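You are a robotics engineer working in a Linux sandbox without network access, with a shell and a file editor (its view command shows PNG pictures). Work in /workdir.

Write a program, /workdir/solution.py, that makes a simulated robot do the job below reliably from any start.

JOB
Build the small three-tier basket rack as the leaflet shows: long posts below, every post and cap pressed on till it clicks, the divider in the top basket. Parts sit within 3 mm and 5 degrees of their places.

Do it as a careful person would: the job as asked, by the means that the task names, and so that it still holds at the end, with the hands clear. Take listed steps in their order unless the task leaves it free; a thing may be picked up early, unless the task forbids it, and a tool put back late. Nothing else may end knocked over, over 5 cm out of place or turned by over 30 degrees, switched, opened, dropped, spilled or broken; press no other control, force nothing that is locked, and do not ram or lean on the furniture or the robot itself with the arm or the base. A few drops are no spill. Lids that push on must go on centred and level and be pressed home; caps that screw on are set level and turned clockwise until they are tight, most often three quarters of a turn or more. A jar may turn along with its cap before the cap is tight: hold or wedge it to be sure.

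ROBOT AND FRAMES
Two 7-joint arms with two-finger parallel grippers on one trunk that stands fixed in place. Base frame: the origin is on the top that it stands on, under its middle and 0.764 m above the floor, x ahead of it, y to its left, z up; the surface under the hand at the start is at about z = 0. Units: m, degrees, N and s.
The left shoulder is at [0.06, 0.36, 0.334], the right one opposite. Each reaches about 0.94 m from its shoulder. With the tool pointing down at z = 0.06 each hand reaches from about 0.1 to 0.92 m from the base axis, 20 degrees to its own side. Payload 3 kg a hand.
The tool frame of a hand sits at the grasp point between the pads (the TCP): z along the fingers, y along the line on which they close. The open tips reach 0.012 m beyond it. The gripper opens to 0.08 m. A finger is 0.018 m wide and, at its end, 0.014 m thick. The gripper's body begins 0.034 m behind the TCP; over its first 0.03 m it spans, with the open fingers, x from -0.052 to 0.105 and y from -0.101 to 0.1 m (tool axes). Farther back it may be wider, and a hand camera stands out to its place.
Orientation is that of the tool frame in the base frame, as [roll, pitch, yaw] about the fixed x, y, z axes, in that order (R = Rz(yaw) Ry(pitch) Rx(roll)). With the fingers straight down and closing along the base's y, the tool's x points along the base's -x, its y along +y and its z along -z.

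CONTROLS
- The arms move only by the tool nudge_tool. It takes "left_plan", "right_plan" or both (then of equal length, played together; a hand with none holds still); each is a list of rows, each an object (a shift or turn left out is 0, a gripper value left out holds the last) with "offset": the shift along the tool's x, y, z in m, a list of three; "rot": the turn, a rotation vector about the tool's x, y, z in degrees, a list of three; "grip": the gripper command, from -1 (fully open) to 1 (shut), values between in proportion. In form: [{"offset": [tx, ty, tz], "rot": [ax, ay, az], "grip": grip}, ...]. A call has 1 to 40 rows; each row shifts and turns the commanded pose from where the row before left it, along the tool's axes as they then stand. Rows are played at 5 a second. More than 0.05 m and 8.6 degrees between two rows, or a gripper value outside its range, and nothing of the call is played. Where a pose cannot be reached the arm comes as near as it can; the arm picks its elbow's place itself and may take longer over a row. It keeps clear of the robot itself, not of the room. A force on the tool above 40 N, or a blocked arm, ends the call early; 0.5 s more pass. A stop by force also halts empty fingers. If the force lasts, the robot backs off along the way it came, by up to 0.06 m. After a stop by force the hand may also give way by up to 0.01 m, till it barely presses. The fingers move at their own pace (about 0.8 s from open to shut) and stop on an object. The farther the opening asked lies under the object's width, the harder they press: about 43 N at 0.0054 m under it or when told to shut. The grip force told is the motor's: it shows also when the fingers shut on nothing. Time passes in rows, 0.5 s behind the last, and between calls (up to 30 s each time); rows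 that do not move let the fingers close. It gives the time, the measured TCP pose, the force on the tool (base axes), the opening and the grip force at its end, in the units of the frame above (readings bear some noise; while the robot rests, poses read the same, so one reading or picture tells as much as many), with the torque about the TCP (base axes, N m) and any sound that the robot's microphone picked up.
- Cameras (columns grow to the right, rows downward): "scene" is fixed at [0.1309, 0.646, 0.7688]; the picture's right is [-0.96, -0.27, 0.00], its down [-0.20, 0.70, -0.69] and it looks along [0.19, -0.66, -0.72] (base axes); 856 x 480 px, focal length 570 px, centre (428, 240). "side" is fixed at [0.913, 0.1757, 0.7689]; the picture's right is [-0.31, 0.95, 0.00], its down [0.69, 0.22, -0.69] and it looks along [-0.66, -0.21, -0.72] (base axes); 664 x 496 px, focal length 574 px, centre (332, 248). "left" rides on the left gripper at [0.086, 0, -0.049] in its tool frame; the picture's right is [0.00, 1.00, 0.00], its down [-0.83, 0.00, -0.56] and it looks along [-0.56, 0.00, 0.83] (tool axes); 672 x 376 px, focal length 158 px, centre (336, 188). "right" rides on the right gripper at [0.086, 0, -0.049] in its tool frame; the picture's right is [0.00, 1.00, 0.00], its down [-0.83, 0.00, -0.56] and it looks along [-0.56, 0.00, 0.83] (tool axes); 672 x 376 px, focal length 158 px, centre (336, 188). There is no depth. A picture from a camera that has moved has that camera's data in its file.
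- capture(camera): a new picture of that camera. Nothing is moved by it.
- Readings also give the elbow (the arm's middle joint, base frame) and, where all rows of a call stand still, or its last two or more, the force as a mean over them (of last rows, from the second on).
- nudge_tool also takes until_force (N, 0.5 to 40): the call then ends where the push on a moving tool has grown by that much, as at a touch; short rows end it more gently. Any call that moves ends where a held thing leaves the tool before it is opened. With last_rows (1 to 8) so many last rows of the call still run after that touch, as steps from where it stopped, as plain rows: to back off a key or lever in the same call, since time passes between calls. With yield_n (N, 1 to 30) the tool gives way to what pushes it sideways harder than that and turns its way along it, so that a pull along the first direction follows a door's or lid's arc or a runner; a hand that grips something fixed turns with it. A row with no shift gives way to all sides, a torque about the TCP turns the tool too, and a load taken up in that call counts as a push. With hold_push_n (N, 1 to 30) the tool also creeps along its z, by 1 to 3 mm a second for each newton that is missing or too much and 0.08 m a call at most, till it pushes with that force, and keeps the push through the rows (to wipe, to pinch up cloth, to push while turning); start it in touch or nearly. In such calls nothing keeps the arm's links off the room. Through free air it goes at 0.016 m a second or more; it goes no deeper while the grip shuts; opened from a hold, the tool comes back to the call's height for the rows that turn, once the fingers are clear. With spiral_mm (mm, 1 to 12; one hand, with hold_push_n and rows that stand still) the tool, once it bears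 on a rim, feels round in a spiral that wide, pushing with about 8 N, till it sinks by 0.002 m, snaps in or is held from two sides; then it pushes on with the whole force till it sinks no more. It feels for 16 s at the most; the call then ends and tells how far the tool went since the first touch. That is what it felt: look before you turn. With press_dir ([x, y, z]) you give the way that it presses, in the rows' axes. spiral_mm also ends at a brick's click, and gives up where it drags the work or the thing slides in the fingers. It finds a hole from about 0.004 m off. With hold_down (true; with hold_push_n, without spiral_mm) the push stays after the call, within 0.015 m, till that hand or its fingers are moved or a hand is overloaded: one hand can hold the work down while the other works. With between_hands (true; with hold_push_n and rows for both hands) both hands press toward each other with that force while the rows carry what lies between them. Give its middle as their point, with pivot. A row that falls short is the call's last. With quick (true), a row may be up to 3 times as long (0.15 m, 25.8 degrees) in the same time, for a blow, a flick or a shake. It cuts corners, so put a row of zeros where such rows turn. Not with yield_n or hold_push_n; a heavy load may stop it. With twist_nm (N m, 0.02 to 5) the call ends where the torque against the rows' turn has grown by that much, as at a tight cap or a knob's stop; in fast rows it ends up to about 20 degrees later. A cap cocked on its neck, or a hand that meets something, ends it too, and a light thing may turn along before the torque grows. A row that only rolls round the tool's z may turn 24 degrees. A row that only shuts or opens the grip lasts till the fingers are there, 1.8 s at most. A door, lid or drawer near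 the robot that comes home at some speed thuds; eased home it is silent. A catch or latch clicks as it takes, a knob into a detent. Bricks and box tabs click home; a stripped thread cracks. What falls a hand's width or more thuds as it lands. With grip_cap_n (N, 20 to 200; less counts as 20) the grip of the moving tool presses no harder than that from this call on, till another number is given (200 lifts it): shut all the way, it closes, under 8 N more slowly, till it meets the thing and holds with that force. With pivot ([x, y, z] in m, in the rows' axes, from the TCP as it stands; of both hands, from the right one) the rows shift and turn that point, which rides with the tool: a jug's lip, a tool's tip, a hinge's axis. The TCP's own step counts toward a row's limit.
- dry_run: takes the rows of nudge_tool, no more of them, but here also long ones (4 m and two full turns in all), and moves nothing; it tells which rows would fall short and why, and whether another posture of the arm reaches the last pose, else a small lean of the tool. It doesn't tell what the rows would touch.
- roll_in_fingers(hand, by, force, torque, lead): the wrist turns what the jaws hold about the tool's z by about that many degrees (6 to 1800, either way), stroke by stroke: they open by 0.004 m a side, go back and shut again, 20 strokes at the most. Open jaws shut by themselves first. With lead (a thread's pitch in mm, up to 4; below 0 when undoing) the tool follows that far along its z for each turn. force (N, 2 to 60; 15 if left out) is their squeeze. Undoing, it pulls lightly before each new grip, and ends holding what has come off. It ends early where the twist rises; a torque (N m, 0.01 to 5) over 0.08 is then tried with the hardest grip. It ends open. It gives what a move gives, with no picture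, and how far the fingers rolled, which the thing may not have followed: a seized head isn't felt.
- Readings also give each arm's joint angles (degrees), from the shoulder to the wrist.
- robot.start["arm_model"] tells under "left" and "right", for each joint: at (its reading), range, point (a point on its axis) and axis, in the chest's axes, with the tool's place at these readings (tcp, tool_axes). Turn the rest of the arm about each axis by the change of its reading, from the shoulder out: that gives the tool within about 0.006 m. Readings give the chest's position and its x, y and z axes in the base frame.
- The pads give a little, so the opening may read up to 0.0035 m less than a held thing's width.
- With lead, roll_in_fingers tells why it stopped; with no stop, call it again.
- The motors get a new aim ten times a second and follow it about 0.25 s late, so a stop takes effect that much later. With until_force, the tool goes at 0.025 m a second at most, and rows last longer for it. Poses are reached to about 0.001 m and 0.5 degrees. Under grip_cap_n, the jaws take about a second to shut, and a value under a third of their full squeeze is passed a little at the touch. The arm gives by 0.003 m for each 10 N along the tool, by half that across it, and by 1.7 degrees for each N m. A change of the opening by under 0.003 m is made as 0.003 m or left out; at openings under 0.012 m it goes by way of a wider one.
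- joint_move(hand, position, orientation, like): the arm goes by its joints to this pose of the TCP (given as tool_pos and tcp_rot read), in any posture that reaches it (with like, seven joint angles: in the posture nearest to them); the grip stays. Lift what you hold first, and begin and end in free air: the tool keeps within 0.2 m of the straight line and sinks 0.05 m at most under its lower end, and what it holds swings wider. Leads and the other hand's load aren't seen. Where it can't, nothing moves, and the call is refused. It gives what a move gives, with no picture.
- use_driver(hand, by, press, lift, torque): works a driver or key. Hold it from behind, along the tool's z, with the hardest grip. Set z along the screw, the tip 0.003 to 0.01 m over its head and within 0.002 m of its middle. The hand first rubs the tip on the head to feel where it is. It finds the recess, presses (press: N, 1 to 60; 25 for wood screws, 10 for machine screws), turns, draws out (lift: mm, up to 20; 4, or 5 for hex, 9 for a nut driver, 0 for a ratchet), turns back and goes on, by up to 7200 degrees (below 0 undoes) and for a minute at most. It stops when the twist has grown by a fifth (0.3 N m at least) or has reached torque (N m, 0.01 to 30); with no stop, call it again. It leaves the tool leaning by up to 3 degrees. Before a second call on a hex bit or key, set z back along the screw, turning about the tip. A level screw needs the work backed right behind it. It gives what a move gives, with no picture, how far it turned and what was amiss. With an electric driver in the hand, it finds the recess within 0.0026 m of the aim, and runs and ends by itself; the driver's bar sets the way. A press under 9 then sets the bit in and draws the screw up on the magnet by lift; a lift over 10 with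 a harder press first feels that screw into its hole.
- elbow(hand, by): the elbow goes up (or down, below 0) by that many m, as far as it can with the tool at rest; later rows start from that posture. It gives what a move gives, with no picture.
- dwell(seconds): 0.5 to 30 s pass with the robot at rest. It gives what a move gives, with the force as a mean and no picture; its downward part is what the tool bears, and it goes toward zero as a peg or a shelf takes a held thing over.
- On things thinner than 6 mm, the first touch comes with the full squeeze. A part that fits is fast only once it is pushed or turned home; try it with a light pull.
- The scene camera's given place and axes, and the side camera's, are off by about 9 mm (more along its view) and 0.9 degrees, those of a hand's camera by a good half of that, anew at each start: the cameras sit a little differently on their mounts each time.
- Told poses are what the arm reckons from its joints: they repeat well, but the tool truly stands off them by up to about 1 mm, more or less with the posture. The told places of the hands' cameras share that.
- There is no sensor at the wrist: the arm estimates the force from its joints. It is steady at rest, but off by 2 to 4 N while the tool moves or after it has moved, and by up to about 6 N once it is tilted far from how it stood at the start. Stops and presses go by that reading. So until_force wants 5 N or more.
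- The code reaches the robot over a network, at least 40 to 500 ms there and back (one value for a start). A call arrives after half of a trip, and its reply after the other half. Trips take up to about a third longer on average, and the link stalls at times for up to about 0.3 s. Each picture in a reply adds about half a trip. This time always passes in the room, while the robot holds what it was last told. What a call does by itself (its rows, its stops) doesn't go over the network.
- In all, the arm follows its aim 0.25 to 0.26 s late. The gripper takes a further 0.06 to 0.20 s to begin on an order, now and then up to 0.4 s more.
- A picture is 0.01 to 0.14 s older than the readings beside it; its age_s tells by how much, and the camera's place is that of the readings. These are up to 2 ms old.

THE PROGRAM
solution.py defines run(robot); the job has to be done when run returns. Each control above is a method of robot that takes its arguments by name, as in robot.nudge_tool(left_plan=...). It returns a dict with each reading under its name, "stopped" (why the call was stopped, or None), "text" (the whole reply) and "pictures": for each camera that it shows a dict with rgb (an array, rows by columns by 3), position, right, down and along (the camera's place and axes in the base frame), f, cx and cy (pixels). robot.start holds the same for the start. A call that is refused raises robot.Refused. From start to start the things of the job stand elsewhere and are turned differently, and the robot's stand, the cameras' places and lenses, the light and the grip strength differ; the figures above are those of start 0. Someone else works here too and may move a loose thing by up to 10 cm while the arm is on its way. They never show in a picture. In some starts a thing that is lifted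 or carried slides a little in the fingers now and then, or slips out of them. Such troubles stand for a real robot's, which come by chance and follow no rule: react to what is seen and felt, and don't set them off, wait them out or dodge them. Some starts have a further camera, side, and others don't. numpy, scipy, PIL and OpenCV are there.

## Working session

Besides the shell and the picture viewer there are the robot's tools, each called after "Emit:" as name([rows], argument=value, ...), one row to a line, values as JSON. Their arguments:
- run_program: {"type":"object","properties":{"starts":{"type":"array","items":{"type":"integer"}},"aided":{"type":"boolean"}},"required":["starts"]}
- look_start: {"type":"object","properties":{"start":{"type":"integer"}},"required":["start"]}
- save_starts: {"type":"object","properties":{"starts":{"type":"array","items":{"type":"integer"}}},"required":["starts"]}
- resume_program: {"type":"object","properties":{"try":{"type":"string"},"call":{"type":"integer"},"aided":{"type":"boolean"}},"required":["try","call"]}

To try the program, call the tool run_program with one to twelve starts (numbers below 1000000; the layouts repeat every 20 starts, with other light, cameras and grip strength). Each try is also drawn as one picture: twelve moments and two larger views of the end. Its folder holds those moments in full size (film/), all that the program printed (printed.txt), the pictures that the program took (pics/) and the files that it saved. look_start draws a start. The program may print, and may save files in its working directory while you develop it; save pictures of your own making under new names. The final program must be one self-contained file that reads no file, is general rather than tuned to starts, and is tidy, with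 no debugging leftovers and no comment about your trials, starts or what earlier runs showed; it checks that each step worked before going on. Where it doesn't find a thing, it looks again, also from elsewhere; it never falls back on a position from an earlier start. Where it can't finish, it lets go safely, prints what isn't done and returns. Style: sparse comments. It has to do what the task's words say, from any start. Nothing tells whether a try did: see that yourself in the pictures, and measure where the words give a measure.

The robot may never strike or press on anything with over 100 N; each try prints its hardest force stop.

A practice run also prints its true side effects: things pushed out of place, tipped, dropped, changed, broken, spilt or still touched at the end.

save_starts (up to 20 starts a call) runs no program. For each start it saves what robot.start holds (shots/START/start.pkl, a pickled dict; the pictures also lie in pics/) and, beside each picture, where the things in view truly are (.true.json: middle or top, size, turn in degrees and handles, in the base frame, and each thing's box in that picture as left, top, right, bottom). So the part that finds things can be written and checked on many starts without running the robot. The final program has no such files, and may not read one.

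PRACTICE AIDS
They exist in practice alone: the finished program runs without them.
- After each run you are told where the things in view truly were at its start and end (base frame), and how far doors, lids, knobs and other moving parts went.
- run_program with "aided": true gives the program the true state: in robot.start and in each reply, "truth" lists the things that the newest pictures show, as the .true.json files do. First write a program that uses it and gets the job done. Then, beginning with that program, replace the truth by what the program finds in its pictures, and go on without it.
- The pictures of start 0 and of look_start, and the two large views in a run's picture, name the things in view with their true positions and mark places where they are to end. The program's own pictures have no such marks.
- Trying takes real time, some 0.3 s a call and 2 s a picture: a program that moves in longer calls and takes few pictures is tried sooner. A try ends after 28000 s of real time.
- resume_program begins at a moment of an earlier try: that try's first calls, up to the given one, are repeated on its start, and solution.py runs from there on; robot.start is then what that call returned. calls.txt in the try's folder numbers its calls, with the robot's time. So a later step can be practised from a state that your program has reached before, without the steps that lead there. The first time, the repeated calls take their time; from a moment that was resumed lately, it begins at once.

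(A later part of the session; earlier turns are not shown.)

```bash
cd /workdir; ls; wc -l src/*.py; cat src/a_model.py
```

```text
__pycache__
base.py
c1.py
dev.py
e1.py
e2.py
e3.py
e4.py
ed.py
exp.py
fa.py
fb.py
geo.py
inj.py
k0.npy
lg.py
mk.sh
mont.py
p1.py
p2.py
p3.py
pics
res.py
runs
sh.sh
sh_.py
shots
sl.py
snaps.py
snaps2.py
solution.py
src
src_bak_ctx5
src_bak_ctx6
start0
state.txt
summ.py
sv.py
t1.py
t2.py
t3.py
t4.py
t4b.py
t5.py
t6.py
t7.py
t8.py
tail.py
u1.py
u10.py
u11.py
u12.py
u13.py
u14.py
u15.py
u16.py
u2.py
u3.py
u4.py
u5.py
u6.py
u7.py
u8.py
u9.py
v
w1.py
w2.py
w3.py
wr.py
x0.npy
x1.py
x2.py
x3.py
x4.py
x5.py
x6.py
x7.py
x8.py
y1.py
y2.py
y3.py
y4.py
y5.py
  212 src/a_model.py
  226 src/b_vision.py
  267 src/c_find.py
  210 src/d_arm.py
  345 src/e_plan.py
  442 src/f_job.py
 1702 total
"""Builds the three-tier basket rack: posts, baskets, caps and divider, guided by the hand cameras."""
from collections import Counter, namedtuple
from itertools import product

import cv2
import numpy as np
from scipy import ndimage, optimize
from scipy.spatial import ConvexHull, cKDTree
from scipy.spatial.transform import Rotation

# Sizes of the parts (m). A basket's origin is the middle of its rim's top, x along its length;
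# the others have theirs in the middle of their foot.
BOARD_Z = 0.009
RIM = (0.100, 0.068)
MOUTH = (0.0914, 0.0595, 0.0324)
CORNERS = [(x, y) for x in (-0.087, 0.087) for y in (-0.055, 0.055)]
BASKET_HEIGHT, FOOTED_HEIGHT, BOSS, FLOOR = 0.046, 0.051, 0.012, 0.0025
WALL_SLOPE = 11.0
PEG, SPIGOT, PEG_RADIUS, CHAMFER = 0.012, 0.024, 0.0048, 0.0015
LENGTH = {'long post': 0.102, 'short post': 0.082, 'cap': 0.022, 'divider': 0.052}
RADIUS = {'long post': 0.008, 'short post': 0.008, 'cap': 0.0095}
ROUND = tuple(RADIUS)
KIT = {'footed basket': 1, 'basket': 2, 'long post': 4, 'short post': 4, 'cap': 4, 'divider': 1}
UP = np.array([0.0, 0.0, 1.0])


class Trouble(Exception):
    """A step did not work out; the job looks again and goes on from what it finds."""


def turn(axis, degrees):
    return Rotation.from_euler(axis, degrees, degrees=True).as_matrix()


def pose(position=(0, 0, 0), rotation=np.eye(3)):
    T = np.eye(4)
    T[:3, :3], T[:3, 3] = rotation, position
    return T


def inverse(T):
    return np.linalg.inv(T)


def apply(T, points):
    return np.asarray(points) @ T[:3, :3].T + T[:3, 3]


def shifted(T, by):
    return pose(T[:3, 3] + by, T[:3, :3])


def raised(T, by):
    return shifted(T, UP * by)


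def difference(A, B):
    """Shift and rotation vector (rad) that take B to A."""
    return np.r_[A[:3, 3] - B[:3, 3], Rotation.from_matrix(A[:3, :3] @ B[:3, :3].T).as_rotvec()]


def displaced(T, step):
    return pose(T[:3, 3] + step[:3], Rotation.from_rotvec(step[3:]).as_matrix() @ T[:3, :3])


def lean(T):
    return np.degrees(np.arccos(np.clip(T[2, 2], -1, 1)))


def heading(T):
    return np.degrees(np.arctan2(T[1, 0], T[0, 0]))


def unit(v):
    return v / (np.linalg.norm(v, axis=-1, keepdims=True) + 1e-12)


def pointing(yaw, pitch=0.0, roll=0.0):
    """Tool axes: fingers down, then leant about the closing line (pitch) and across it (roll)."""
    return turn('z', yaw) @ turn('y', pitch) @ turn('x', roll) @ np.diag([-1.0, 1.0, -1.0])


def upright(tool, up=UP):
    """A frame at the tool with z along up and y along the closing line."""
    x = unit(np.cross(tool[:3, 1], up))
    return pose(tool[:3, 3], np.array([x, np.cross(up, x), up]).T)


class Solid:
    """A convex piece: its faces, and points along its edges with the two faces that meet there."""

    def __init__(self, vertices, spacing=0.002):
        vertices = np.asarray(vertices, float)
        hull = ConvexHull(vertices)
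        self.vertices = vertices[hull.vertices]
        self.faces = hull.equations[np.unique(hull.equations.round(5), axis=0, return_index=True)[1]]
        self.centre = (vertices.min(0) + vertices.max(0)) / 2
        self.radius = np.linalg.norm(vertices - self.centre, axis=1).max()
        rows = []
        for i, (corners, others) in enumerate(zip(hull.simplices, hull.neighbors)):
            for k, j in enumerate(others):
                first, second = hull.equations[i, :3], hull.equations[j, :3]
                if j > i and first @ second < 0.9999:
                    a, b = vertices[np.delete(corners, k)]
                    rows += [np.r_[p, step, first, second] for p, step in along(a, b, spacing)]
        self.edges = np.array(rows).reshape(-1, 4, 3)

    def entry(self, eye, rays):
        """How far along each ray it is entered (in ray lengths); inf for a miss."""
        out = np.full(len(rays), np.inf)
        near = np.linalg.norm(np.cross(unit(rays), self.centre - eye), axis=1) < self.radius
        if near.any():
            rate = rays[near] @ self.faces[:, :3].T
            t = -(self.faces[:, :3] @ eye + self.faces[:, 3]) / np.where(abs(rate) < 1e-12, 1e-12, rate)
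            enter, leave = np.where(rate < 0, t, 0).max(1), np.where(rate >= 0, t, np.inf).min(1)
            out[near] = np.where(enter < leave, enter, np.inf)
        return out


def along(a, b, spacing):
    n = int(np.ceil(np.linalg.norm(b - a) / spacing))
    return [(a + (b - a) * (i + 0.5) / n, (b - a) / n) for i in range(n)]


def lathe(profile, x=0.0, y=0.0, sides=32):
    angles = np.arange(sides) * 2 * np.pi / sides
    return [(x + r * np.cos(a), y + r * np.sin(a), z) for r, z in profile for a in angles]


def octagon(a, b, cut, z):
    half = [(a, b - cut), (a - cut, b), (cut - a, b), (-a, b - cut)]
    return [(s * x, s * y, z) for s in (1, -1) for x, y in half]


def box(low, high):
    return [(x, y, z) for x in (low[0], high[0]) for y in (low[1], high[1]) for z in (low[2], high[2])]


def pin(z, top, x=0.0, y=0.0):
    return Solid(lathe([(PEG_RADIUS, z), (PEG_RADIUS, top - 0.0015), (PEG_RADIUS - 0.0012, top)], x, y))


class Shape:
    def __init__(self, kind):
        self.pink = 'basket' in kind
        self.creases = np.zeros((0, 3, 3))
        if self.pink:
            rim = [(0.0101, 0.0), (0.0126, -0.002), (0.0126, -0.0072)]
            self.solids = [Solid([p for c in CORNERS for p in lathe(rim, *c)], 0.003),
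                           Solid(octagon(0.0945, 0.0622, 0.0338, -0.002)
                                 + octagon(0.0857, 0.0537, 0.027, -0.0454), 0.004)]
            if kind == 'footed basket':
                self.solids += [pin(0, PEG, *c) for c in CORNERS]
            mouth = np.array(octagon(*MOUTH, 0.0))
            self.creases = np.array([(*e, UP) for a, b in zip(mouth, np.roll(mouth, -1, 0))
                                     for e in along(a, b, 0.003)[1:-1]])
            self.height = FOOTED_HEIGHT if kind == 'footed basket' else BASKET_HEIGHT
        elif kind == 'cap':
            dome = [(RADIUS[kind] * np.cos(a), 0.0140 + 0.008 * np.sin(a)) for a in np.radians([0, 20, 40, 60, 80])]
            self.solids = [Solid(lathe([(RADIUS[kind], 0)] + dome, sides=24))]
        elif kind == 'divider':
            self.solids = [Solid([(s * x, y, z) for x, z in outline for s in (-1, 1) for y in (-0.0015, 0.0015)])
                           for outline in ([(0.049, 0), (0.056, 0.040)], [(0.017, 0.040), (0.013, LENGTH[kind])])]
        else:
            shoulder = LENGTH[kind] - SPIGOT
            self.solids = [Solid(lathe([(RADIUS[kind], 0), (RADIUS[kind], shoulder)])), pin(shoulder, LENGTH[kind])]
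        self.vertices = np.vstack([s.vertices for s in self.solids])
        skin = np.vstack([s.edges[:, 0] for s in self.solids] + [self.creases[:, 0], self.vertices])
        self.skin = skin[np.unique((skin / 0.004).round(), axis=0, return_index=True)[1]]


SHAPES = {kind: Shape(kind) for kind in KIT}


class Part:
    def __init__(self, kind, T):
        self.kind, self.shape, self.T = kind, SHAPES[kind], T
        self.clicked, self.presses, self.cleared_at = False, 0, None

    @property
    def middle(self):
        return apply(self.T, (self.shape.vertices.min(0) + self.shape.vertices.max(0)) / 2)

    @property
    def fallen(self):
        return self.kind in ROUND and lean(self.T) > 25

    @property
    def hulls(self):
        return [apply(self.T, solid.vertices) for solid in self.shape.solids]

    @property
    def span(self):
        z = apply(self.T, self.shape.vertices)[:, 2]
        return z.min(), z.max()

    def covers(self, points):
        """Whether the points lie over or under this basket."""
        return self.shape.pink & (abs(apply(inverse(self.T), points)[..., :2]) < RIM).all(-1)


HAND = [((-0.020, -0.101, -0.060), (0.020, 0.101, -0.034)), ((-0.033, -0.104, -0.130), (0.033, 0.104, -0.058)),
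        ((-0.053, -0.018, -0.086), (-0.025, 0.018, -0.043)), ((0.064, -0.022, -0.105), (0.114, 0.022, -0.046)),
        ((0.025, -0.008, -0.102), (0.070, 0.008, -0.068)), ((-0.045, -0.090, -0.160), (0.045, 0.045, -0.100))]


def finger_boxes(opening):
    h = opening / 2
    one = [((-0.0095, h, -0.007), (0.0095, h + 0.0145, 0.012)), ((-0.010, h + 0.009, -0.015), (0.010, h + 0.021, -0.007)),
           ((-0.013, h + 0.011, -0.036), (0.013, h + 0.027, -0.015))]
    return one + [((a[0], -b[1], a[2]), (b[0], -a[1], b[2])) for a, b in one]
```

```bash
cd /workdir; cat src/e_plan.py
```

```text
OPENING = {'long post': 0.032, 'short post': 0.032, 'cap': 0.027, 'basket': 0.038, 'divider': 0.016}
OPENING_FALLEN = {'long post': 0.044, 'short post': 0.044, 'cap': 0.032}
EASY, TIGHT = 2.3, 3.0
OVER_LOOSE = 0.125


def places():
    """The leaflet's steps: each kind with its places, as seen from the footed basket."""
    steps, z = [], 0.0
    for post in ('long post', 'short post'):
        steps.append((post, [pose((*c, z)) for c in CORNERS]))
        z += LENGTH[post] - SPIGOT + BOSS
        steps.append(('basket', [pose((0, 0, z))]))
    steps.append(('cap', [pose((*c, z)) for c in CORNERS]))
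    return steps + [('divider', [pose((0, 0, z - BASKET_HEIGHT + FLOOR), turn('z', 90))])]


def spins(kind):
    """The turns about its own axis that leave a part as it was."""
    return [pose(rotation=turn('z', yaw)) for yaw in range(0, 360, 10 if kind in ROUND else 180)]


def opening_for(part):
    return (OPENING_FALLEN if part.fallen else OPENING)[part.kind]


def grasps(part, light=False):
    """Tool poses in the part's axes, each with its drawback. Light ones serve only to put it elsewhere."""
    kind = part.kind
    if kind == 'basket':
        # The pads take a wall under the rim's lip; the middle of the long walls bears the divider's guides.
        walls = [(0, -0.025, 0.061), (0, 0.025, 0.061), (90, 0, 0.0933)]
        return [(pose(rotation=turn('z', side)) @ pose((x, y, 0), turn('x', -WALL_SLOPE))
                 @ pose(UP * -(0.0163 + abs(pitch) / 6000), pointing(yaw, pitch)), abs(pitch) / 10 + side / 200)
                for (side, x, y), yaw, pitch in product(walls, (0, 180), (0, 15, -8))]
    if kind == 'divider':
        return [(pose((x, 0, 0.052 - abs(x) / 2.5), pointing(0, pitch)), abs(x) * 30 + abs(pitch) / 30)
                for x in (0, -0.03, 0.03) for pitch in range(-40, 41, 5)]
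    if part.fallen:
        return fallen_grasps(part, light)
    pitches = (0, -10, 10, -20, 20, -30, 30, -45, 45, -60, 60)
    if kind != 'cap':
        return [(pose((0, 0, LENGTH[kind] - 0.028), pointing(0, pitch)), abs(pitch) / 20) for pitch in pitches]
    ways = product((0.0025, 0.006, 0.009), pitches[:7], (0, -12, 12)) if light else product([0.0025], pitches, [0])
    return [(pose((0, 0, tips + overreach(pitch)), pointing(0, pitch, roll)),
             abs(pitch) / 20 + abs(roll) / 8 + (tips - 0.0025) * 100) for tips, pitch, roll in ways]


def fallen_grasps(part, light):
    """Grasps from above on a post or cap that lies; unless light, only those with which it can be stood up."""
    if part.kind == 'cap':
        heights, skews = [LENGTH['cap'] / 2], range(0, 180, 15)
    else:
        heights, skews = np.linspace(0.012, LENGTH[part.kind] - SPIGOT - 0.01, 4), (0, -20, 20, -40, 40)
    found, ahead = [], np.degrees(np.arctan2(part.T[1, 2], part.T[0, 2]))
    for z, skew, side, pitch in product(heights, skews, (0, 180), (-25, -12, 0, 15, 30, 45)):
        place = apply(part.T, UP * z) + UP * (overreach(pitch) + 0.0015 - RADIUS[part.kind])
        grasp = inverse(part.T) @ pose(place, pointing(ahead + skew + side, pitch))
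        askew, held = abs(grasp[2, 1]), inverse(centred(part.kind, inverse(grasp), grasp))
        stands = len(rests(part, held)) > 1 and (part.kind != 'cap' or askew < 0.3)
        if light or stands:
            found.append((grasp, askew + (1 + held[2, 2] if stands else 2.5)))
    return found


def overreach(pitch):
    """How far the fingers of a leaning tool reach below its middle."""
    return 0.012 * np.cos(np.radians(pitch)) + 0.009 * abs(np.sin(np.radians(pitch)))


def rests(part, grasp):
    """The turns in which a part so held can be put down, the best first."""
    if not part.fallen:
        return [np.eye(3)]
    up = -unit(grasp[:3, 2] * (1, 1, 0))
    lying = np.array([UP, np.cross(up, UP), up])
    hand = apply(grasp, np.vstack([box(*b) for b in HAND]))
    # A cap that is let go leaning rocks back onto its foot.
    for tilt in (0, 12, -12, 24, -24) if part.kind == 'cap' else (0,):
        R = Rotation.from_rotvec(grasp[:3, 1] * tilt, degrees=True).as_matrix()
        if (hand @ R[2]).min() > (part.shape.vertices @ R[2]).min() + 0.005 and R[2] @ grasp[:3, 2] < -0.3:
            return [R, lying]
    return [lying]


def centred(kind, hold, grasp):
    """Where the shutting jaws bring a part that lies so in the tool's axes."""
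    if kind in ROUND:
        axis = hold[:3, 2]
        touched = hold[:3, 3] - axis * (axis @ (hold[:3, 3] - UP * 0.004))
        swing = Rotation.align_vectors([axis * ((1, 0, 1) if abs(axis[1]) < 0.75 else (0, 1, 0))], [axis])[0]
    else:
        touched, swing = (hold @ grasp)[:3, 3], Rotation.align_vectors([(0, 1, 0)], [(hold @ grasp)[:3, 1]])[0]
    return pose(touched * (1, 0, 1), swing.as_matrix()) @ pose(-touched) @ hold


def gap_to_boxes(points, boxes):
    low, high = np.array(boxes).transpose(1, 0, 2)[:, :, None]
    outside = np.maximum(np.maximum(low - points, points - high), 0)
    return np.sqrt((outside ** 2).sum(2).min(initial=1.0))


def pinch(gap, least, ample):
    """0 with ample room, 1 with the least that will do, inf with less."""
    return np.where(gap < least, np.inf, np.clip((ample - gap) / (ample - least), 0, 1) ** 2)


def column(y):
    """Points round an arm's foot and shoulder, as far out as the other hand has to stay."""
    foot = lathe([(0.09, z) for z in np.arange(0.01, 0.24, 0.02)], sides=40)
    shoulder = np.array(lathe([(0.1, z) for z in np.arange(0.25, 0.46, 0.02)], sides=48)) * (1, 1.4, 1)
    return np.vstack([foot, shoulder]) + (0.06, y, 0)


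COLUMNS = np.vstack([column(0.36), column(-0.36)])


class Room:
    """What an arm has to keep clear of: the parts, the board, what stands round it, and poses that have failed."""

    def __init__(self, board, parts, more=(), shunned=()):
        self.board, self.shunned = board, shunned
        points = np.vstack([apply(p.T, p.shape.skin) for p in parts] + [board.top[:1], *more])
        self.tree, self.points = cKDTree(points), np.vstack([points, COLUMNS[COLUMNS[:, 0] > 0.06]])

    def wrist_gap(self, balls):
        gaps = self.tree.query(balls, distance_upper_bound=0.12)[0]
        return np.minimum(gaps, self.board.headroom(balls)[1]).min(1) - 0.054

    def arm_strain(self, arm, poses, spare=0.0, seed=None):
        q, joints, axes, room = arm.solve(poses, seed)
        gap = self.wrist_gap(arm.balls(joints, axes)) - 2 * spare
        return pinch(room, 4, 30) + 2 * pinch(gap, 0.008, 0.045) + ((q[:, 6] - arm.range[6].mean()) / 250) ** 2

    def hand_strain(self, poses, opening, load=None, spare=0.0):
        pieces = [(finger_boxes(opening), 0.001, 0.012), (HAND, 0.003, 0.02)] + ([([load], 0.0, 0.01)] if load else [])
        cost = np.zeros(len(poses))
        for boxes, least, ample in pieces:
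            corners = np.vstack([box(*b) for b in boxes]) @ poses[:, :3, :3].transpose(0, 2, 1) + poses[:, None, :3, 3]
            height, around = self.board.headroom(corners)
            cost += pinch(height.min(1) - spare, least, 2 * least + 1e-4) + pinch(around.min(1) - spare, least, ample)
        for i in np.flatnonzero(np.isfinite(cost)):
            local = apply(inverse(poses[i]), self.points)
            for boxes, least, ample in pieces:
                low, high = np.min(boxes, (0, 1)) - ample - spare, np.max(boxes, (0, 1)) + ample + spare
                near = local[((local > low) & (local < high)).all(1)]
                cost[i] += pinch(gap_to_boxes(near, boxes) - spare, least, ample)
        return cost

    def strain(self, arm, poses, opening, load=None, spare=0.0):
        """How tight each tool pose is, for room and for reach; inf where it will not do."""
        poses = np.asarray(poses)
        cost = self.hand_strain(poses, opening, load, spare)
        open_ = np.isfinite(cost)
        if open_.any():
            cost[open_] += self.arm_strain(arm, poses[open_], spare)
        return cost

    def easiest(self, arm, poses, opening, extra=0.0):
        """The easiest of the poses that the tool can come straight down to: (strain, index)."""
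        poses = np.asarray(poses)
        extra = np.zeros(len(poses)) + extra
        for T in self.shunned:
            near = np.linalg.norm(poses[:, :3, 3] - T[:3, 3], axis=1) < 0.02
            extra += 1.5 * (near & ((poses[:, :3, :3] * T[:3, :3]).sum((1, 2)) > 2.75))
        cost, checked = self.strain(arm, poses, opening) + extra, set()
        while np.isfinite(cost.min()) and cost.argmin() not in checked:
            i = cost.argmin()
            shaft = [raised(poses[i], h) for h in np.arange(0, max(0.28 - poses[i][2, 3], 0.05), 0.02)]
            cost[i] = self.strain(arm, shaft, opening).max() + extra[i]
            checked.add(i)
        return cost.min(), cost.argmin()


Move = namedtuple('Move', 'cost arm part grasp spot', defaults=[None])


class World:
    """What is known of the parts, and the moves that this allows."""

    def __init__(self, arms):
        self.arms, self.board = arms, None
        self.rack, self.loose, self.to_do, self.shunned, self.holders = [], [], places(), [], []

    @property
    def parts(self):
        return self.rack + self.loose

    def missing(self):
        return list((Counter(KIT) - Counter(p.kind for p in self.parts)).elements())

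    def note_holders(self):
        """The posts and the divider come on little holders, which stay on the board."""
        for part in self.loose:
            if 'post' in part.kind or part.kind == 'divider':
                skin = part.shape.skin
                self.holders.append(apply(part.T, skin[skin[:, 2] < 0.004]) + UP * 0.006)

    def clearance(self):
        """The height above which nothing can be that has been moved or has fallen."""
        return max(p.span[1] for p in self.rack) + 0.1 if self.rack and 'basket' in self.missing() else OVER_LOOSE

    def room(self, without=None, steps=0, more=()):
        """The room as it is, or as it will be so many steps on."""
        built = [Part(kind, self.rack[0].T @ T) for kind, Ts in self.to_do[:steps] for T in Ts if kind != 'cap']
        kinds = [kind for kind, _ in self.to_do]
        gone = set(kinds[:steps]) - set(kinds[steps:])
        parts = [p for p in self.parts if p is not without and p.kind not in gone]
        return Room(self.board, built + parts, [*more, *self.holders], self.shunned)

    @staticmethod
    def take(room, arm, part, choices):
        """The easiest of these grasps, in any spin: (strain, grasp)."""
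        turns = [np.eye(4)] if part.fallen else spins(part.kind)
        turned, drawbacks = zip(*[(spin @ grasp, drawback) for grasp, drawback in choices for spin in turns])
        cost, i = room.easiest(arm, part.T @ np.array(turned), opening_for(part), drawbacks)
        return cost, turned[i]

    def put(self, room, arm, kind, targets, grasp):
        """The easiest way to bring a part so held to one of the targets: (strain, target's index, spin)."""
        choices = list(product(range(len(targets)), spins(kind)))
        poses = np.array([targets[k] @ spin @ grasp for k, spin in choices])
        # The camera sees most of the rack from outside it.
        outward = unit((poses[:, :3, 3] - self.rack[0].middle) * (1, 1, 0))
        lens = unit(poses[:, :3, :3] @ CAMERA[:3, 3] * (1, 1, 0))
        cost, i = room.easiest(arm, poses, OPENING[kind], 0.2 * (1 - (lens * outward).sum(1)))
        return (cost, *choices[i])

    def next_move(self, last_arm):
        """The easiest way to bring a part of the present step to one of its open places."""
        kind, slots = self.to_do[0]
        targets, moves = [self.rack[0].T @ T for T in slots], []
        for arm, part in product(self.arms, [p for p in self.loose if p.kind == kind and not p.fallen]):
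            room = self.room(part)
            # What stands close to the rack only gets harder to reach, so it goes first.
            bias = 0.4 * (arm is not last_arm) + 8 * np.linalg.norm((part.middle - self.rack[0].middle)[:2])
            for choice in sorted(grasps(part), key=lambda g: g[1]):
                if bias + choice[1] < min([m.cost for m in moves], default=np.inf):
                    cost, grasp = self.take(room, arm, part, [choice])
                    if np.isfinite(cost):
                        moves.append(Move(bias + cost + self.put(room, arm, kind, targets, grasp)[0], arm, part, grasp))
        return min((m for m in moves if np.isfinite(m.cost)), key=lambda m: m.cost, default=None)

    def touch(self, arm, part, more=()):
        """The easiest way to set shut fingertips on a post or cap of the rack: (strain, tool pose)."""
        top, leans = apply(part.T, (0, 0, LENGTH[part.kind])), (0, -10, 10, -20, 20)
        poses = np.array([pose(top - 0.012 * R[:, 2], R) for R in
                          (pointing(*angles) for angles in product(range(0, 360, 20), leans, leans))])
        outward = unit((top - self.rack[0].middle) * (1, 1, 0))
        drawback = (np.arccos(np.minimum(-poses[:, 2, 2], 1)) / 0.3) ** 2 + 0.6 * (1 - poses[:, :3, 0] @ outward)
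        cost, i = self.room(part, more=more).easiest(arm, poses, 0.0, drawback)
        return cost, poses[i]

    def touch_both(self, pair):
        """The easiest way to have a hand on each of two parts: (arm, part, tool pose) for each."""
        ways = []
        for (first, second), (one, other) in product((self.arms, self.arms[::-1]), (pair, pair[::-1])):
            if (one.middle[1] - other.middle[1]) * first.side > -0.03:
                cost, A = self.touch(first, one)
                more, B = self.touch(second, other, [first.skin(A)])
                ways.append((cost + more, [(first, one, A), (second, other, B)]))
        cost, way = min(ways, key=lambda w: w[0])
        return way if np.isfinite(cost) else None

    def reach(self, part, steps, light):
        """How hard a part will be to take so many steps on: (strain, grasp, arm)."""
        room = self.room(part, steps)
        return min(((*self.take(room, arm, part, grasps(part, light)), arm) for arm in self.arms), key=lambda w: w[0])

    def emptying_move(self):
        """A move that takes a fallen post or cap out of a basket."""
        for part in self.loose:
            if part.kind in ROUND and part.kind != self.to_do[0][0] and any(p.covers(part.middle) for p in self.parts):
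                cost, grasp, arm = self.reach(part, 0, True)
                spot = self.free_spot(arm, part, grasp, light=True)[1] if np.isfinite(cost) else None
                if spot is not None:
                    return Move(cost, arm, part, grasp, spot)
        return None

    def clearing_move(self):
        """A move that takes a cap away from where the growing rack would shut it in."""
        kinds = [kind for kind, _ in self.to_do]
        if 'cap' not in kinds:
            return None
        # There is most free board, and the rack is still low, just before the short posts go on.
        last, roomy = kinds.index('cap'), max(kinds.index('cap') - 2, 0)
        ways = []
        for cap in (p for p in self.loose if p.kind == 'cap' and p.cleared_at != last):
            in_the_end = self.reach(cap, last, False)[0]
            if in_the_end > (EASY if last else 99):
                cost, grasp, arm = self.reach(cap, 0, True)
                later = self.reach(cap, roomy, True)[0] if roomy else in_the_end
                if np.isfinite(cost) and (not roomy or later > max(cost + 0.7, TIGHT)):
                    ways.append((Move(cost, arm, cap, grasp), later))
        for move, later in sorted(ways, key=lambda w: w[0].cost):
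            more, spot = self.free_spot(move.arm, move.part, move.grasp, roomy or last, light=roomy > 0)
            move.part.cleared_at = last
            if more + 0.3 < later:
                return move._replace(spot=spot)
        return None

    def free_spot(self, arm, part, grasp, steps=0, light=False):
        """Where on the board a part can be put now and be taken again so many steps on: (strain, pose)."""
        now, later = self.room(part), self.room(part, steps)
        cells = GRID[::10, ::10].reshape(-1, 3) + UP * BOARD_Z
        free = (self.board.margin(cells) > 0.018) & (cKDTree(now.points[:, :2]).query(cells[:, :2])[0] > 0.026)
        cells = cells[free & ~np.any([p.covers(cells) for p in self.parts if p is not part], axis=0)]
        away = np.minimum(np.linalg.norm(cells - self.rack[0].middle, axis=1), 0.27)
        cells = cells[np.argsort(np.linalg.norm(cells - part.middle, axis=1) - 6 * away)]
        held, best = inverse(centred(part.kind, inverse(grasp), grasp)), (np.inf, None)
        for rank, (cell, rest) in enumerate(product(cells, rests(part, held))):
            spots = self.fitting(now, part, cell, rest)
            cost, i = now.easiest(arm, [T @ held for T in spots], OPENING[part.kind]) if spots else (np.inf, 0)
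            if cost < best[0]:
                put = Part(part.kind, spots[i])
                choices = [g for g in grasps(put, light) if g[1] < 1.2]
                again = min(self.take(later, other, put, choices)[0] for other in self.arms)
                if max(cost, again) < best[0] and (light or again < EASY):
                    best = max(cost, again), put.T
            if best[0] < 1.3 + rank / 80:
                break
        return best

    def fitting(self, room, part, cell, rest):
        """The poses over that spot of the board at which the part, so turned, stays clear of everything."""
        corners = part.shape.vertices @ rest.T
        half, middle = np.ptp(corners, axis=0) / 2, (corners.min(0) + corners.max(0)) / 2
        near = room.points[np.linalg.norm((room.points - cell)[:, :2], axis=1) < np.linalg.norm(half) + 0.02]
        frames = [pose(cell, turn('z', yaw)) for yaw in range(0, 360, 10)]
        return [F @ pose(UP * half[2] - middle, rest) for F in frames
                if self.board.margin(apply(F, box(-half, half))).min() > 0.004
                and gap_to_boxes(apply(inverse(F), near) * (1, 1, 0), [(-half, half)]) > 0.012]

    def attach(self, part, place):
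        """Counts a part to the rack."""
        slots = self.to_do[0][1]
        slots.pop(np.argmin([apart(part.kind, place, T) for T in slots]))
        part.T = self.rack[0].T @ place
        self.loose.remove(part)
        self.rack.append(part)

    def detach(self, part):
        self.to_do[0][1].append(inverse(self.rack[0].T) @ part.T)
        self.rack.remove(part)
```

```bash
cd /workdir; cat src/f_job.py
```

```text
GRIPPED = {'long post': 0.0148, 'short post': 0.0148, 'cap': 0.0177, 'basket': 0.003, 'divider': 0.003}
ENTRY = {'long post': PEG, 'short post': SPIGOT - BOSS, 'cap': SPIGOT - BOSS, 'basket': SPIGOT, 'divider': 0.030}
SEARCH = [(0, 0), (0, 0), (1.2, 0), (-1.2, 0), (0, 1.0), (0, -1.0), (2.4, 0), (-2.4, 0)]
SEATED = {'long post': 0.005, 'short post': 0.005, 'cap': 0.005, 'basket': 0.0025, 'divider': 0.003}
ATTEMPTS = 6


class Job:
    def __init__(self, robot):
        self.link = Link(robot)
        self.world = World([Arm(self.link, 'left'), Arm(self.link, 'right')])
        self.arm = self.helper = self.held = self.hold = self.trying = None
        self.tours = 0

    # Getting about

    def park(self, arm):
        rest = pose((0.40, 0.62 * arm.side, 0.5), pointing(30 * arm.side))
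        way = self.route(arm, rest, arm.opening) if self.world.board else None
        arm.move(way[0] if way else raised(arm.aim, max(0.36 - arm.aim[2, 3], 0.001)))
        for goal in way[1:-2] if way else ():
            arm.cross(goal)
        arm.cross(rest)
        # With the shoulder square, the other hand can come closest to it.
        arm.take_posture(arm.solve([rest], arm.joints + arm.joints[0] * np.array([-1, 0, 1, 0, 0, 0, 0]))[0][0])

    def use(self, arm):
        """Makes this the working arm, with the other one out of the way."""
        for other in (self.helper, self.arm):
            if other not in (arm, None):
                self.park(other)
        self.arm, self.helper = arm, None

    def load(self):
        """The box round the held part, in the tool's axes."""
        if self.held:
            corners = apply(self.hold, self.held.shape.vertices)
            return corners.min(0), corners.max(0)
        return None

    def route(self, arm, goal, opening):
        """Up, across and down to the goal, by the lowest way that has room; None if there is none."""
        start, load = arm.aim, self.load() if arm is self.arm else None
        room = self.world.room(self.held, more=[a.skin(a.T) for a in (self.arm, self.helper) if a not in (arm, None)])
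        under = np.vstack([box(*b) for b in HAND + finger_boxes(opening) + [load] if b])
        step = difference(goal, start)
        if np.linalg.norm(step[:2]) < 0.012 and np.linalg.norm(step[3:]) < 0.15:
            return [goal]
        lowest = self.world.clearance() - min((under @ T[2, :3]).min() for T in (start, goal))
        middle = (start[:3, 3] + goal[:3, 3]) / 2
        # Near the arms' columns there may be no room to turn, so ways round by the open middle are tried too.
        detours = [[]] + [[pose((x, y, 0), T[:3, :3])] for x, y in ((0.38, middle[1]), (0.38, 0)) for T in (goal, start)]
        for detour, z in product(detours, np.arange(max(min(start[2, 3], goal[2, 3]), lowest), 0.56, 0.025)):
            stops = [raised(T, max(z - T[2, 3], 0)) for T in (start, *detour, goal)]
            path = [T for A, B in zip(stops, stops[1:]) for T in arm.between(A, B)]
            if np.isfinite(room.strain(arm, path[:-1] or path, opening, load, 0.012)).all():
                return stops + [goal]
        return None

    def follow(self, way, opening=None):
        for i, goal in enumerate(way):
            if len(way) == 1 or np.linalg.norm(difference(goal, self.arm.aim)) > 0.002:
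                (self.arm.cross if 0 < i < len(way) - 1 else self.arm.move)(goal, opening=opening)

    def travel(self, goal, opening=None):
        way = self.route(self.arm, goal, self.arm.opening if opening is None else opening)
        if way is None:
            raise Trouble(f'no free way for the {self.arm.name} arm')
        self.follow(way, opening)

    # Looking

    def look(self):
        """A picture of the scene. What is in the hand is measured in it first, and then left out."""
        view, part = self.arm.look(), self.held
        if part:
            self.check_grip()
            part.T = view.tool @ self.hold
            fit_held(view, part, self.world.parts)
            self.hold = inverse(view.tool) @ part.T
            view.free *= view.uncovered(part.hulls, 4)
        return view

    def look_from(self, poses):
        """A picture from the first of the poses that has room; none if none has."""
        opening = self.arm.opening if self.held else 0.08
        strains = self.world.room(self.held).strain(self.arm, poses, opening, self.load(), 0.015)
        for goal, strain in zip(poses, strains):
            way = self.route(self.arm, goal, opening) if strain < 4 and goal[2, 3] > self.world.clearance() else None
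            if way:
                self.follow(way, None if self.held else opening)
                return [self.look()]
        return []

    def look_down(self, spot, yaw, pitch=0):
        return self.look_from([pose((*spot[:2], z + 0.08 * bool(self.held)), pointing(yaw, pitch))
                               for z in (0.18, 0.22, 0.27, 0.32, 0.37)])

    def tour(self, arm):
        """Pictures of the board's middle and of the end that is far from this arm; each tour sees it anew."""
        self.use(arm)
        variant = (0, 1, -1)[self.tours // 2 % 3]
        self.tours += 1
        far, middle, near = apply(self.world.board.T, [(0.03 + 0.04 * variant, (0.03 * variant - 0.22) * arm.side, 0),
                                                       (0.02 + 0.04 * variant, 0, 0), (-0.03, 0, 0)])
        yaws = (np.array([30, -90, -210]) + 30 * variant) * arm.side
        stops = [(far, yaw) for yaw in yaws] + [(middle, yaw) for yaw in yaws[::-1]] + [(middle, 0, 30), (near, 0, -15)]
        return [view for stop in stops for view in self.look_down(*stop)]

    def first_survey(self):
        """Finds the board and the baskets, and calibrates both hand cameras on them."""
        world, views = self.world, []
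        for arm in world.arms:
            self.park(arm)
        self.use(world.arms[0])
        for y in (0.2, 0.0, -0.2):
            self.arm.cross(pose((0.38, y, 0.38), pointing(0, 25)), opening=0.08)
            views.append(self.arm.look())
        learn_wood(self.arm.camera, views)
        world.board = Board(views)
        for arm in world.arms:
            seen = self.tour(arm)
            learn_wood(arm.camera, seen)
            views += seen
        spots = [T for T in basket_spots(views, 0.057) if world.board.margin(T[:3, 3]) > -0.03]
        if len(spots) < 3:
            raise Trouble('not all baskets are in sight')
        baskets, cameras = [Part('basket', T) for T in spots[:3]], [arm.camera for arm in world.arms]
        fit([Body([b], (10, 10, 4, 0.5, 0.5, 5)) for b in baskets], views, baskets, (12, 12, 8, 8, 5, 5, 3, 2), cameras)
        baskets.sort(key=lambda b: -b.T[2, 3])
        baskets = [standing(kind, b.T) for kind, b in zip(('footed basket', 'basket', 'basket'), baskets)]
        fit([resting(b) for b in baskets], views, baskets, (3, 2, 2), cameras)
        if min(share(baskets, [v for v in views if v.camera is c], baskets) for c in cameras) < 0.55:
            raise Trouble('the hand cameras do not agree about the baskets')
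        for view in views:
            view.grade()
        world.board = Board(views)
        world.board.find_leaflet(views, unhidden(views, baskets))
        world.rack, world.loose = baskets[:1], baskets[1:]
        self.find(views)
        world.note_holders()

    def track_rack(self, views, reaches=(5, 3, 2, 2), tilt=0.25):
        """Measures the rack's place; tells how well it shows there."""
        rack = self.world.rack
        level = standing('footed basket', rack[0].T).T @ inverse(rack[0].T)
        for part in rack:
            part.T = level @ part.T
        fit([Body(rack, (4, 4, 0.5 + tilt, tilt, tilt, 2))], views, self.world.parts, reaches)
        return share(rack, views, self.world.parts)

    def refind_rack(self, views):
        """Looks for a rack that has been moved; False if it is nowhere to be seen."""
        world, rack = self.world, self.world.rack
        top = max((p for p in rack if p.shape.pink), key=lambda p: p.T[2, 3])
        shape, was = [inverse(top.T) @ p.T for p in rack], [p.T for p in rack]
        best = 0.4, was
        for spot, spin in product(basket_spots(views, top.T[2, 3]), spins('basket')):
            if not any(p.covers(spot[:3, 3]) for p in world.loose if p is not self.held):
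                for part, T in zip(rack, shape):
                    part.T = spot @ spin @ T
                sure = self.track_rack(views, reaches=(8, 5, 3, 2))
                moved = difference(rack[0].T, was[0])
                sure -= 0.3 * np.linalg.norm(moved[:2]) + 0.01 * abs(moved[5])
                best = max(best, (sure, [p.T for p in rack]), key=lambda b: b[0])
        for part, T in zip(rack, best[1]):
            part.T = T
        return best[1] is not was

    def update(self, views):
        """Measures the known parts anew and forgets those that are gone; False if the rack does not show."""
        world = self.world

        def gone(part):
            seen, expected = support([part], nearest(views, part.middle, 8), world.parts)
            return expected > 15 and seen < 0.35 * expected

        for part in [p for p in world.loose if p is not self.held]:
            fit([resting(part)], nearest(views, part.middle, 8), world.parts, (4, 2, 2))
            if gone(part):
                world.loose.remove(part)
        if self.track_rack(views) < 0.35 and not self.refind_rack(views):
            return False
        for part in world.rack[1:]:
            if part.kind == 'long post' == world.to_do[0][0] and not part.clicked and gone(part):
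                world.detach(part)
        return True

    def find(self, views):
        """Finds the missing parts, and counts to the rack any that sits in an open place."""
        world, known = self.world, len(self.world.loose)
        world.loose += find_standing(views, world.board, world.parts, world.missing())
        world.loose += find_fallen(views, world.board, world.parts, world.missing())
        for part in world.loose[known:]:
            if part.kind == 'cap':
                right_way_up(part, views, world.parts)
            bed(part, views, world.parts)
            self.adopt(part)

    def adopt(self, part):
        kind, slots = self.world.to_do[0]
        for place in [T @ spin for T in slots for spin in spins(kind)] if part.kind == kind else ():
            if apart(kind, self.world.rack[0].T @ place, part.T) < SEATED[kind]:
                self.world.attach(part, place)
                return True
        return False

    def look_round(self):
        """Pictures from three sides of the spot under the hand."""
        board = self.world.board.T
        here = apply(board, np.clip(apply(inverse(board), self.arm.T[:3, 3]), (-0.03, -0.25, 0), (0.05, 0.25, 0)))
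        return [view for yaw in (30, -90, -210) for view in self.look_down(here, yaw * self.arm.side)]

    def survey(self):
        """Looks round from where the hand is, and all over if something is missing."""
        world = self.world
        if not world.rack:
            return self.first_survey()
        views = self.look_round()
        if (not self.update(views) or world.missing()) and not self.held:
            views += [view for arm in sorted(world.arms, key=lambda a: a is not self.arm) for view in self.tour(arm)]
            self.update(views)
            self.find(views)
            if not self.update(views):
                raise Trouble('the rack is not to be found')

    # Taking and setting

    def take(self, move):
        arm, part, world = move.arm, move.part, self.world
        self.use(arm)
        for _ in range(3):
            goal, was = part.T @ move.grasp, part.middle
            self.trying = goal
            self.travel(raised(goal, part.span[1] + 0.026 - goal[2, 3]), OPENING[part.kind])
            view = arm.look()
            fit([resting(part)], [view], world.parts, (6, 4, 2, 2))
            if share([part], [view], world.parts) < 0.3:
                raise Trouble(f'the {part.kind} is no longer where it was')
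            if np.linalg.norm(part.middle - was) < 0.004:
                break
        goal = part.T @ move.grasp
        arm.take_posture(arm.solve([arm.T])[0][0])
        arm.settle(raised(goal, arm.T[2, 3] - goal[2, 3] - 0.008), 0.0008)
        if not arm.sink(arm.T[2, 3] - goal[2, 3], 9):
            raise Trouble(f'the fingers met something at the {part.kind}')
        arm.settle(goal, 0.0008)
        arm.grip(0)
        self.held, self.hold = part, centred(part.kind, inverse(arm.T) @ part.T, move.grasp)
        self.check_grip()
        arm.rise(0.03)
        self.check_grip()

    def gripped(self):
        return abs(self.arm.opening - GRIPPED[self.held.kind]) < min(0.003, GRIPPED[self.held.kind] / 2)

    def check_grip(self):
        if not self.gripped():
            raise Trouble(f'the {self.held.kind} is not in the fingers')

    def let_go(self):
        arm, part = self.arm, self.held
        part.T = arm.T @ self.hold
        arm.ease()
        arm.grip(OPENING[part.kind])
        self.held = None
        arm.rise(part.span[1] + 0.035 - arm.T[2, 3])

    def put_down(self, spot=None):
        """Puts the held part on the board, at that pose or wherever there is room."""
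        arm, part, world = self.arm, self.held, self.world
        if spot is None:
            spot = world.free_spot(arm, part, inverse(self.hold), light=True)[1]
        if spot is None:
            raise Trouble(f'there is no room for the {part.kind}')
        self.trying = spot @ inverse(self.hold)
        self.travel(raised(self.trying, 0.025))
        self.look()
        arm.move(raised(spot @ inverse(self.hold), 0.02))
        arm.sink(0.016, 8)
        arm.sink(0.006, 5, step=0.001)
        self.let_go()
        part.T = spot
        view = arm.look()
        fit([resting(part)], [view], world.parts, (6, 4, 2, 2))
        if share([part], [view], world.parts) < 0.3:
            raise Trouble(f'the {part.kind} does not rest where it was put')

    def start_on(self, place):
        """Lowers the held part till it has begun to go onto its place on the rack."""
        arm, part, rack = self.arm, self.held, self.world.rack
        entry, hides_rack = ENTRY[part.kind], part.kind == 'basket'

        def tool(height):
            return raised(rack[0].T @ place, height) @ inverse(self.hold)

        self.trying = tool(0)
        for offset in SEARCH:
            if hides_rack:
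                across = (rack[0].T[:3, 3] - tool(0)[:3, 3]) * (1, 1, 0)
                views = self.look_from([shifted(tool(entry + h), across * k) for k in (1.3, 0.9) for h in (0.06, 0.09)])
            else:
                self.travel(tool(entry + 0.016))
                views = [self.look()]
            clear = self.track_rack(views)
            if views and clear < 0.3:
                raise Trouble('the rack is no longer where it was')
            if hides_rack:
                self.travel(tool(entry + 0.016))
                self.look()
            aside = upright(arm.T)[:3, :2] @ offset * 1e-3
            arm.settle(shifted(tool(entry + 0.010), aside), 0.001)
            arm.settle(shifted(tool(entry + 0.0035), aside), 0.0004)
            free, hold = arm.push, self.hold
            if arm.sink(0.008, 6, step=0.0006) and arm.push < free + 4:
                # On a miss the rack may tip instead of pushing back, so a picture has to confirm it.
                view = self.look()
                steady = hides_rack or self.track_rack([view], tilt=3) > 0.7 * clear
                off = difference(part.T, rack[0].T @ place)
                if steady and np.linalg.norm(off[:2]) < 0.003 and off[2] < entry - 0.002 and np.linalg.norm(off[3:5]) < 0.04:
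                    self.hold = hold
                    return
            self.check_grip()
            arm.rise(0.02, step=0.004)
        raise Trouble(f'the {part.kind} does not go on')

    def mount(self):
        """Brings the held part to one of its open places and pushes it home."""
        arm, part, world = self.arm, self.held, self.world
        kind, slots = world.to_do[0]
        cost, k, spin = world.put(world.room(part), arm, kind, [world.rack[0].T @ T for T in slots], inverse(self.hold))
        clicks = self.link.clicks
        self.start_on(slots[k] @ spin)
        arm.sink(difference(arm.T @ self.hold, world.rack[0].T @ slots[k])[2] + 0.001, 5, step=0.0015)
        # The bare footed basket would tip under a push on one corner; its posts are pressed in pairs.
        if kind in ('short post', 'cap') and self.link.clicks == clicks:
            arm.press(30, 0.004)
        part.clicked = self.link.clicks > clicks
        self.let_go()
        if kind in ROUND:
            world.attach(part, slots[k] @ spin)
            self.track_rack([arm.look()])
            return
        views = self.look_round()
        self.track_rack(views)
        fit([adrift(part)], views, world.parts, (4, 2, 2))
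        if share([part], views, world.parts) < 0.3 or not self.adopt(part):
            world.loose.remove(part)
            raise Trouble(f'the {kind} does not sit in its place')

    def press_pair(self, part):
        """Presses a post or cap home while the other hand holds down the opposite corner."""
        world = self.world
        opposite = max((p for p in world.rack if p.kind == part.kind), key=lambda p: np.linalg.norm(p.middle - part.middle))
        touches = world.touch_both([part, opposite])
        if not touches:
            raise Trouble(f'the hands cannot both get at the {part.kind}s')
        for arm, _, goal in sorted(touches, key=lambda t: t[0] is not self.arm):
            if arm is not self.arm:
                self.arm, self.helper = arm, self.arm
            self.trying = goal
            self.travel(raised(goal, 0.02), 0.0)
        for arm, one, goal in touches:
            arm.settle(raised(goal, 0.004), 0.001)
            if arm.sink(0.008, 5, step=0.001) and arm.push < 3:
                raise Trouble(f'the {one.kind} is not under the fingers')
        for arm, one, _ in touches:
            if not one.clicked:
                one.clicked = arm.press(35, 0.004)
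                one.presses += not one.clicked and arm.push > 30
                arm.ease()
                if one.presses > 1:
                    print(f'A {one.kind} goes no deeper under a firm push, though no click was heard.')
                    one.clicked = True
        for arm, _, _ in touches:
            arm.rise(0.025)
        self.track_rack([self.look()])
        if not (part.clicked and opposite.clicked):
            raise Trouble(f'a {part.kind} did not click')

    def step(self):
        world = self.world
        kind, slots = world.to_do[0]
        if not slots:
            unclicked = [p for p in world.rack if p.kind in ROUND and not p.clicked]
            return self.press_pair(unclicked[0]) if unclicked else world.to_do.pop(0)
        if not self.held:
            move = world.emptying_move() or len(slots) == len(CORNERS) and world.clearing_move() or world.next_move(self.arm)
            if not move:
                raise Trouble(f'no {kind} is within reach')
            self.take(move)
            if move.spot is not None:
                return self.put_down(move.spot)
        self.mount()

    def back_off(self):
        if self.held and not self.gripped():
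            self.world.loose.remove(self.held)
            self.held = None
        for arm in filter(None, (self.arm, self.helper)):
            arm.aim = arm.T
            arm.rise(np.clip(0.3 - arm.T[2, 3], 0.02, 0.04))
        if self.arm:
            self.use(self.arm)

    def recover(self, regrip):
        self.back_off()
        self.survey()
        if self.held and self.held.kind != 'divider' and (regrip or self.held.kind != self.world.to_do[0][0]):
            self.put_down()
            self.survey()

    def build(self):
        world, setbacks = self.world, Counter()
        while world.to_do and setbacks[len(world.rack)] < ATTEMPTS:
            try:
                self.recover(regrip=setbacks[len(world.rack)] % 2 == 0)
                while world.to_do:
                    self.step()
            except (Trouble, self.link.robot.Refused) as trouble:
                print(f'Looking again: {trouble}.')
                setbacks[len(world.rack)] += 1
                if self.trying is not None:
                    world.shunned.append(self.trying)
                self.trying = None

    def finish(self):
        """Puts down what is still held, takes the hands away and tells what is left undone."""
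        for action in (self.back_off, lambda: self.held and self.put_down(), lambda: self.use(None)):
            try:
                action()
            except (Trouble, self.link.robot.Refused) as trouble:
                print(f'While clearing up: {trouble}.')
        left = [f'{kind} ({len(slots) or "not pressed home"})' for kind, slots in self.world.to_do]
        print('Not done: ' + ', '.join(left) + '.' if left else 'The rack is built.')


def run(robot):
    job = Job(robot)
    job.build()
    job.finish()
```

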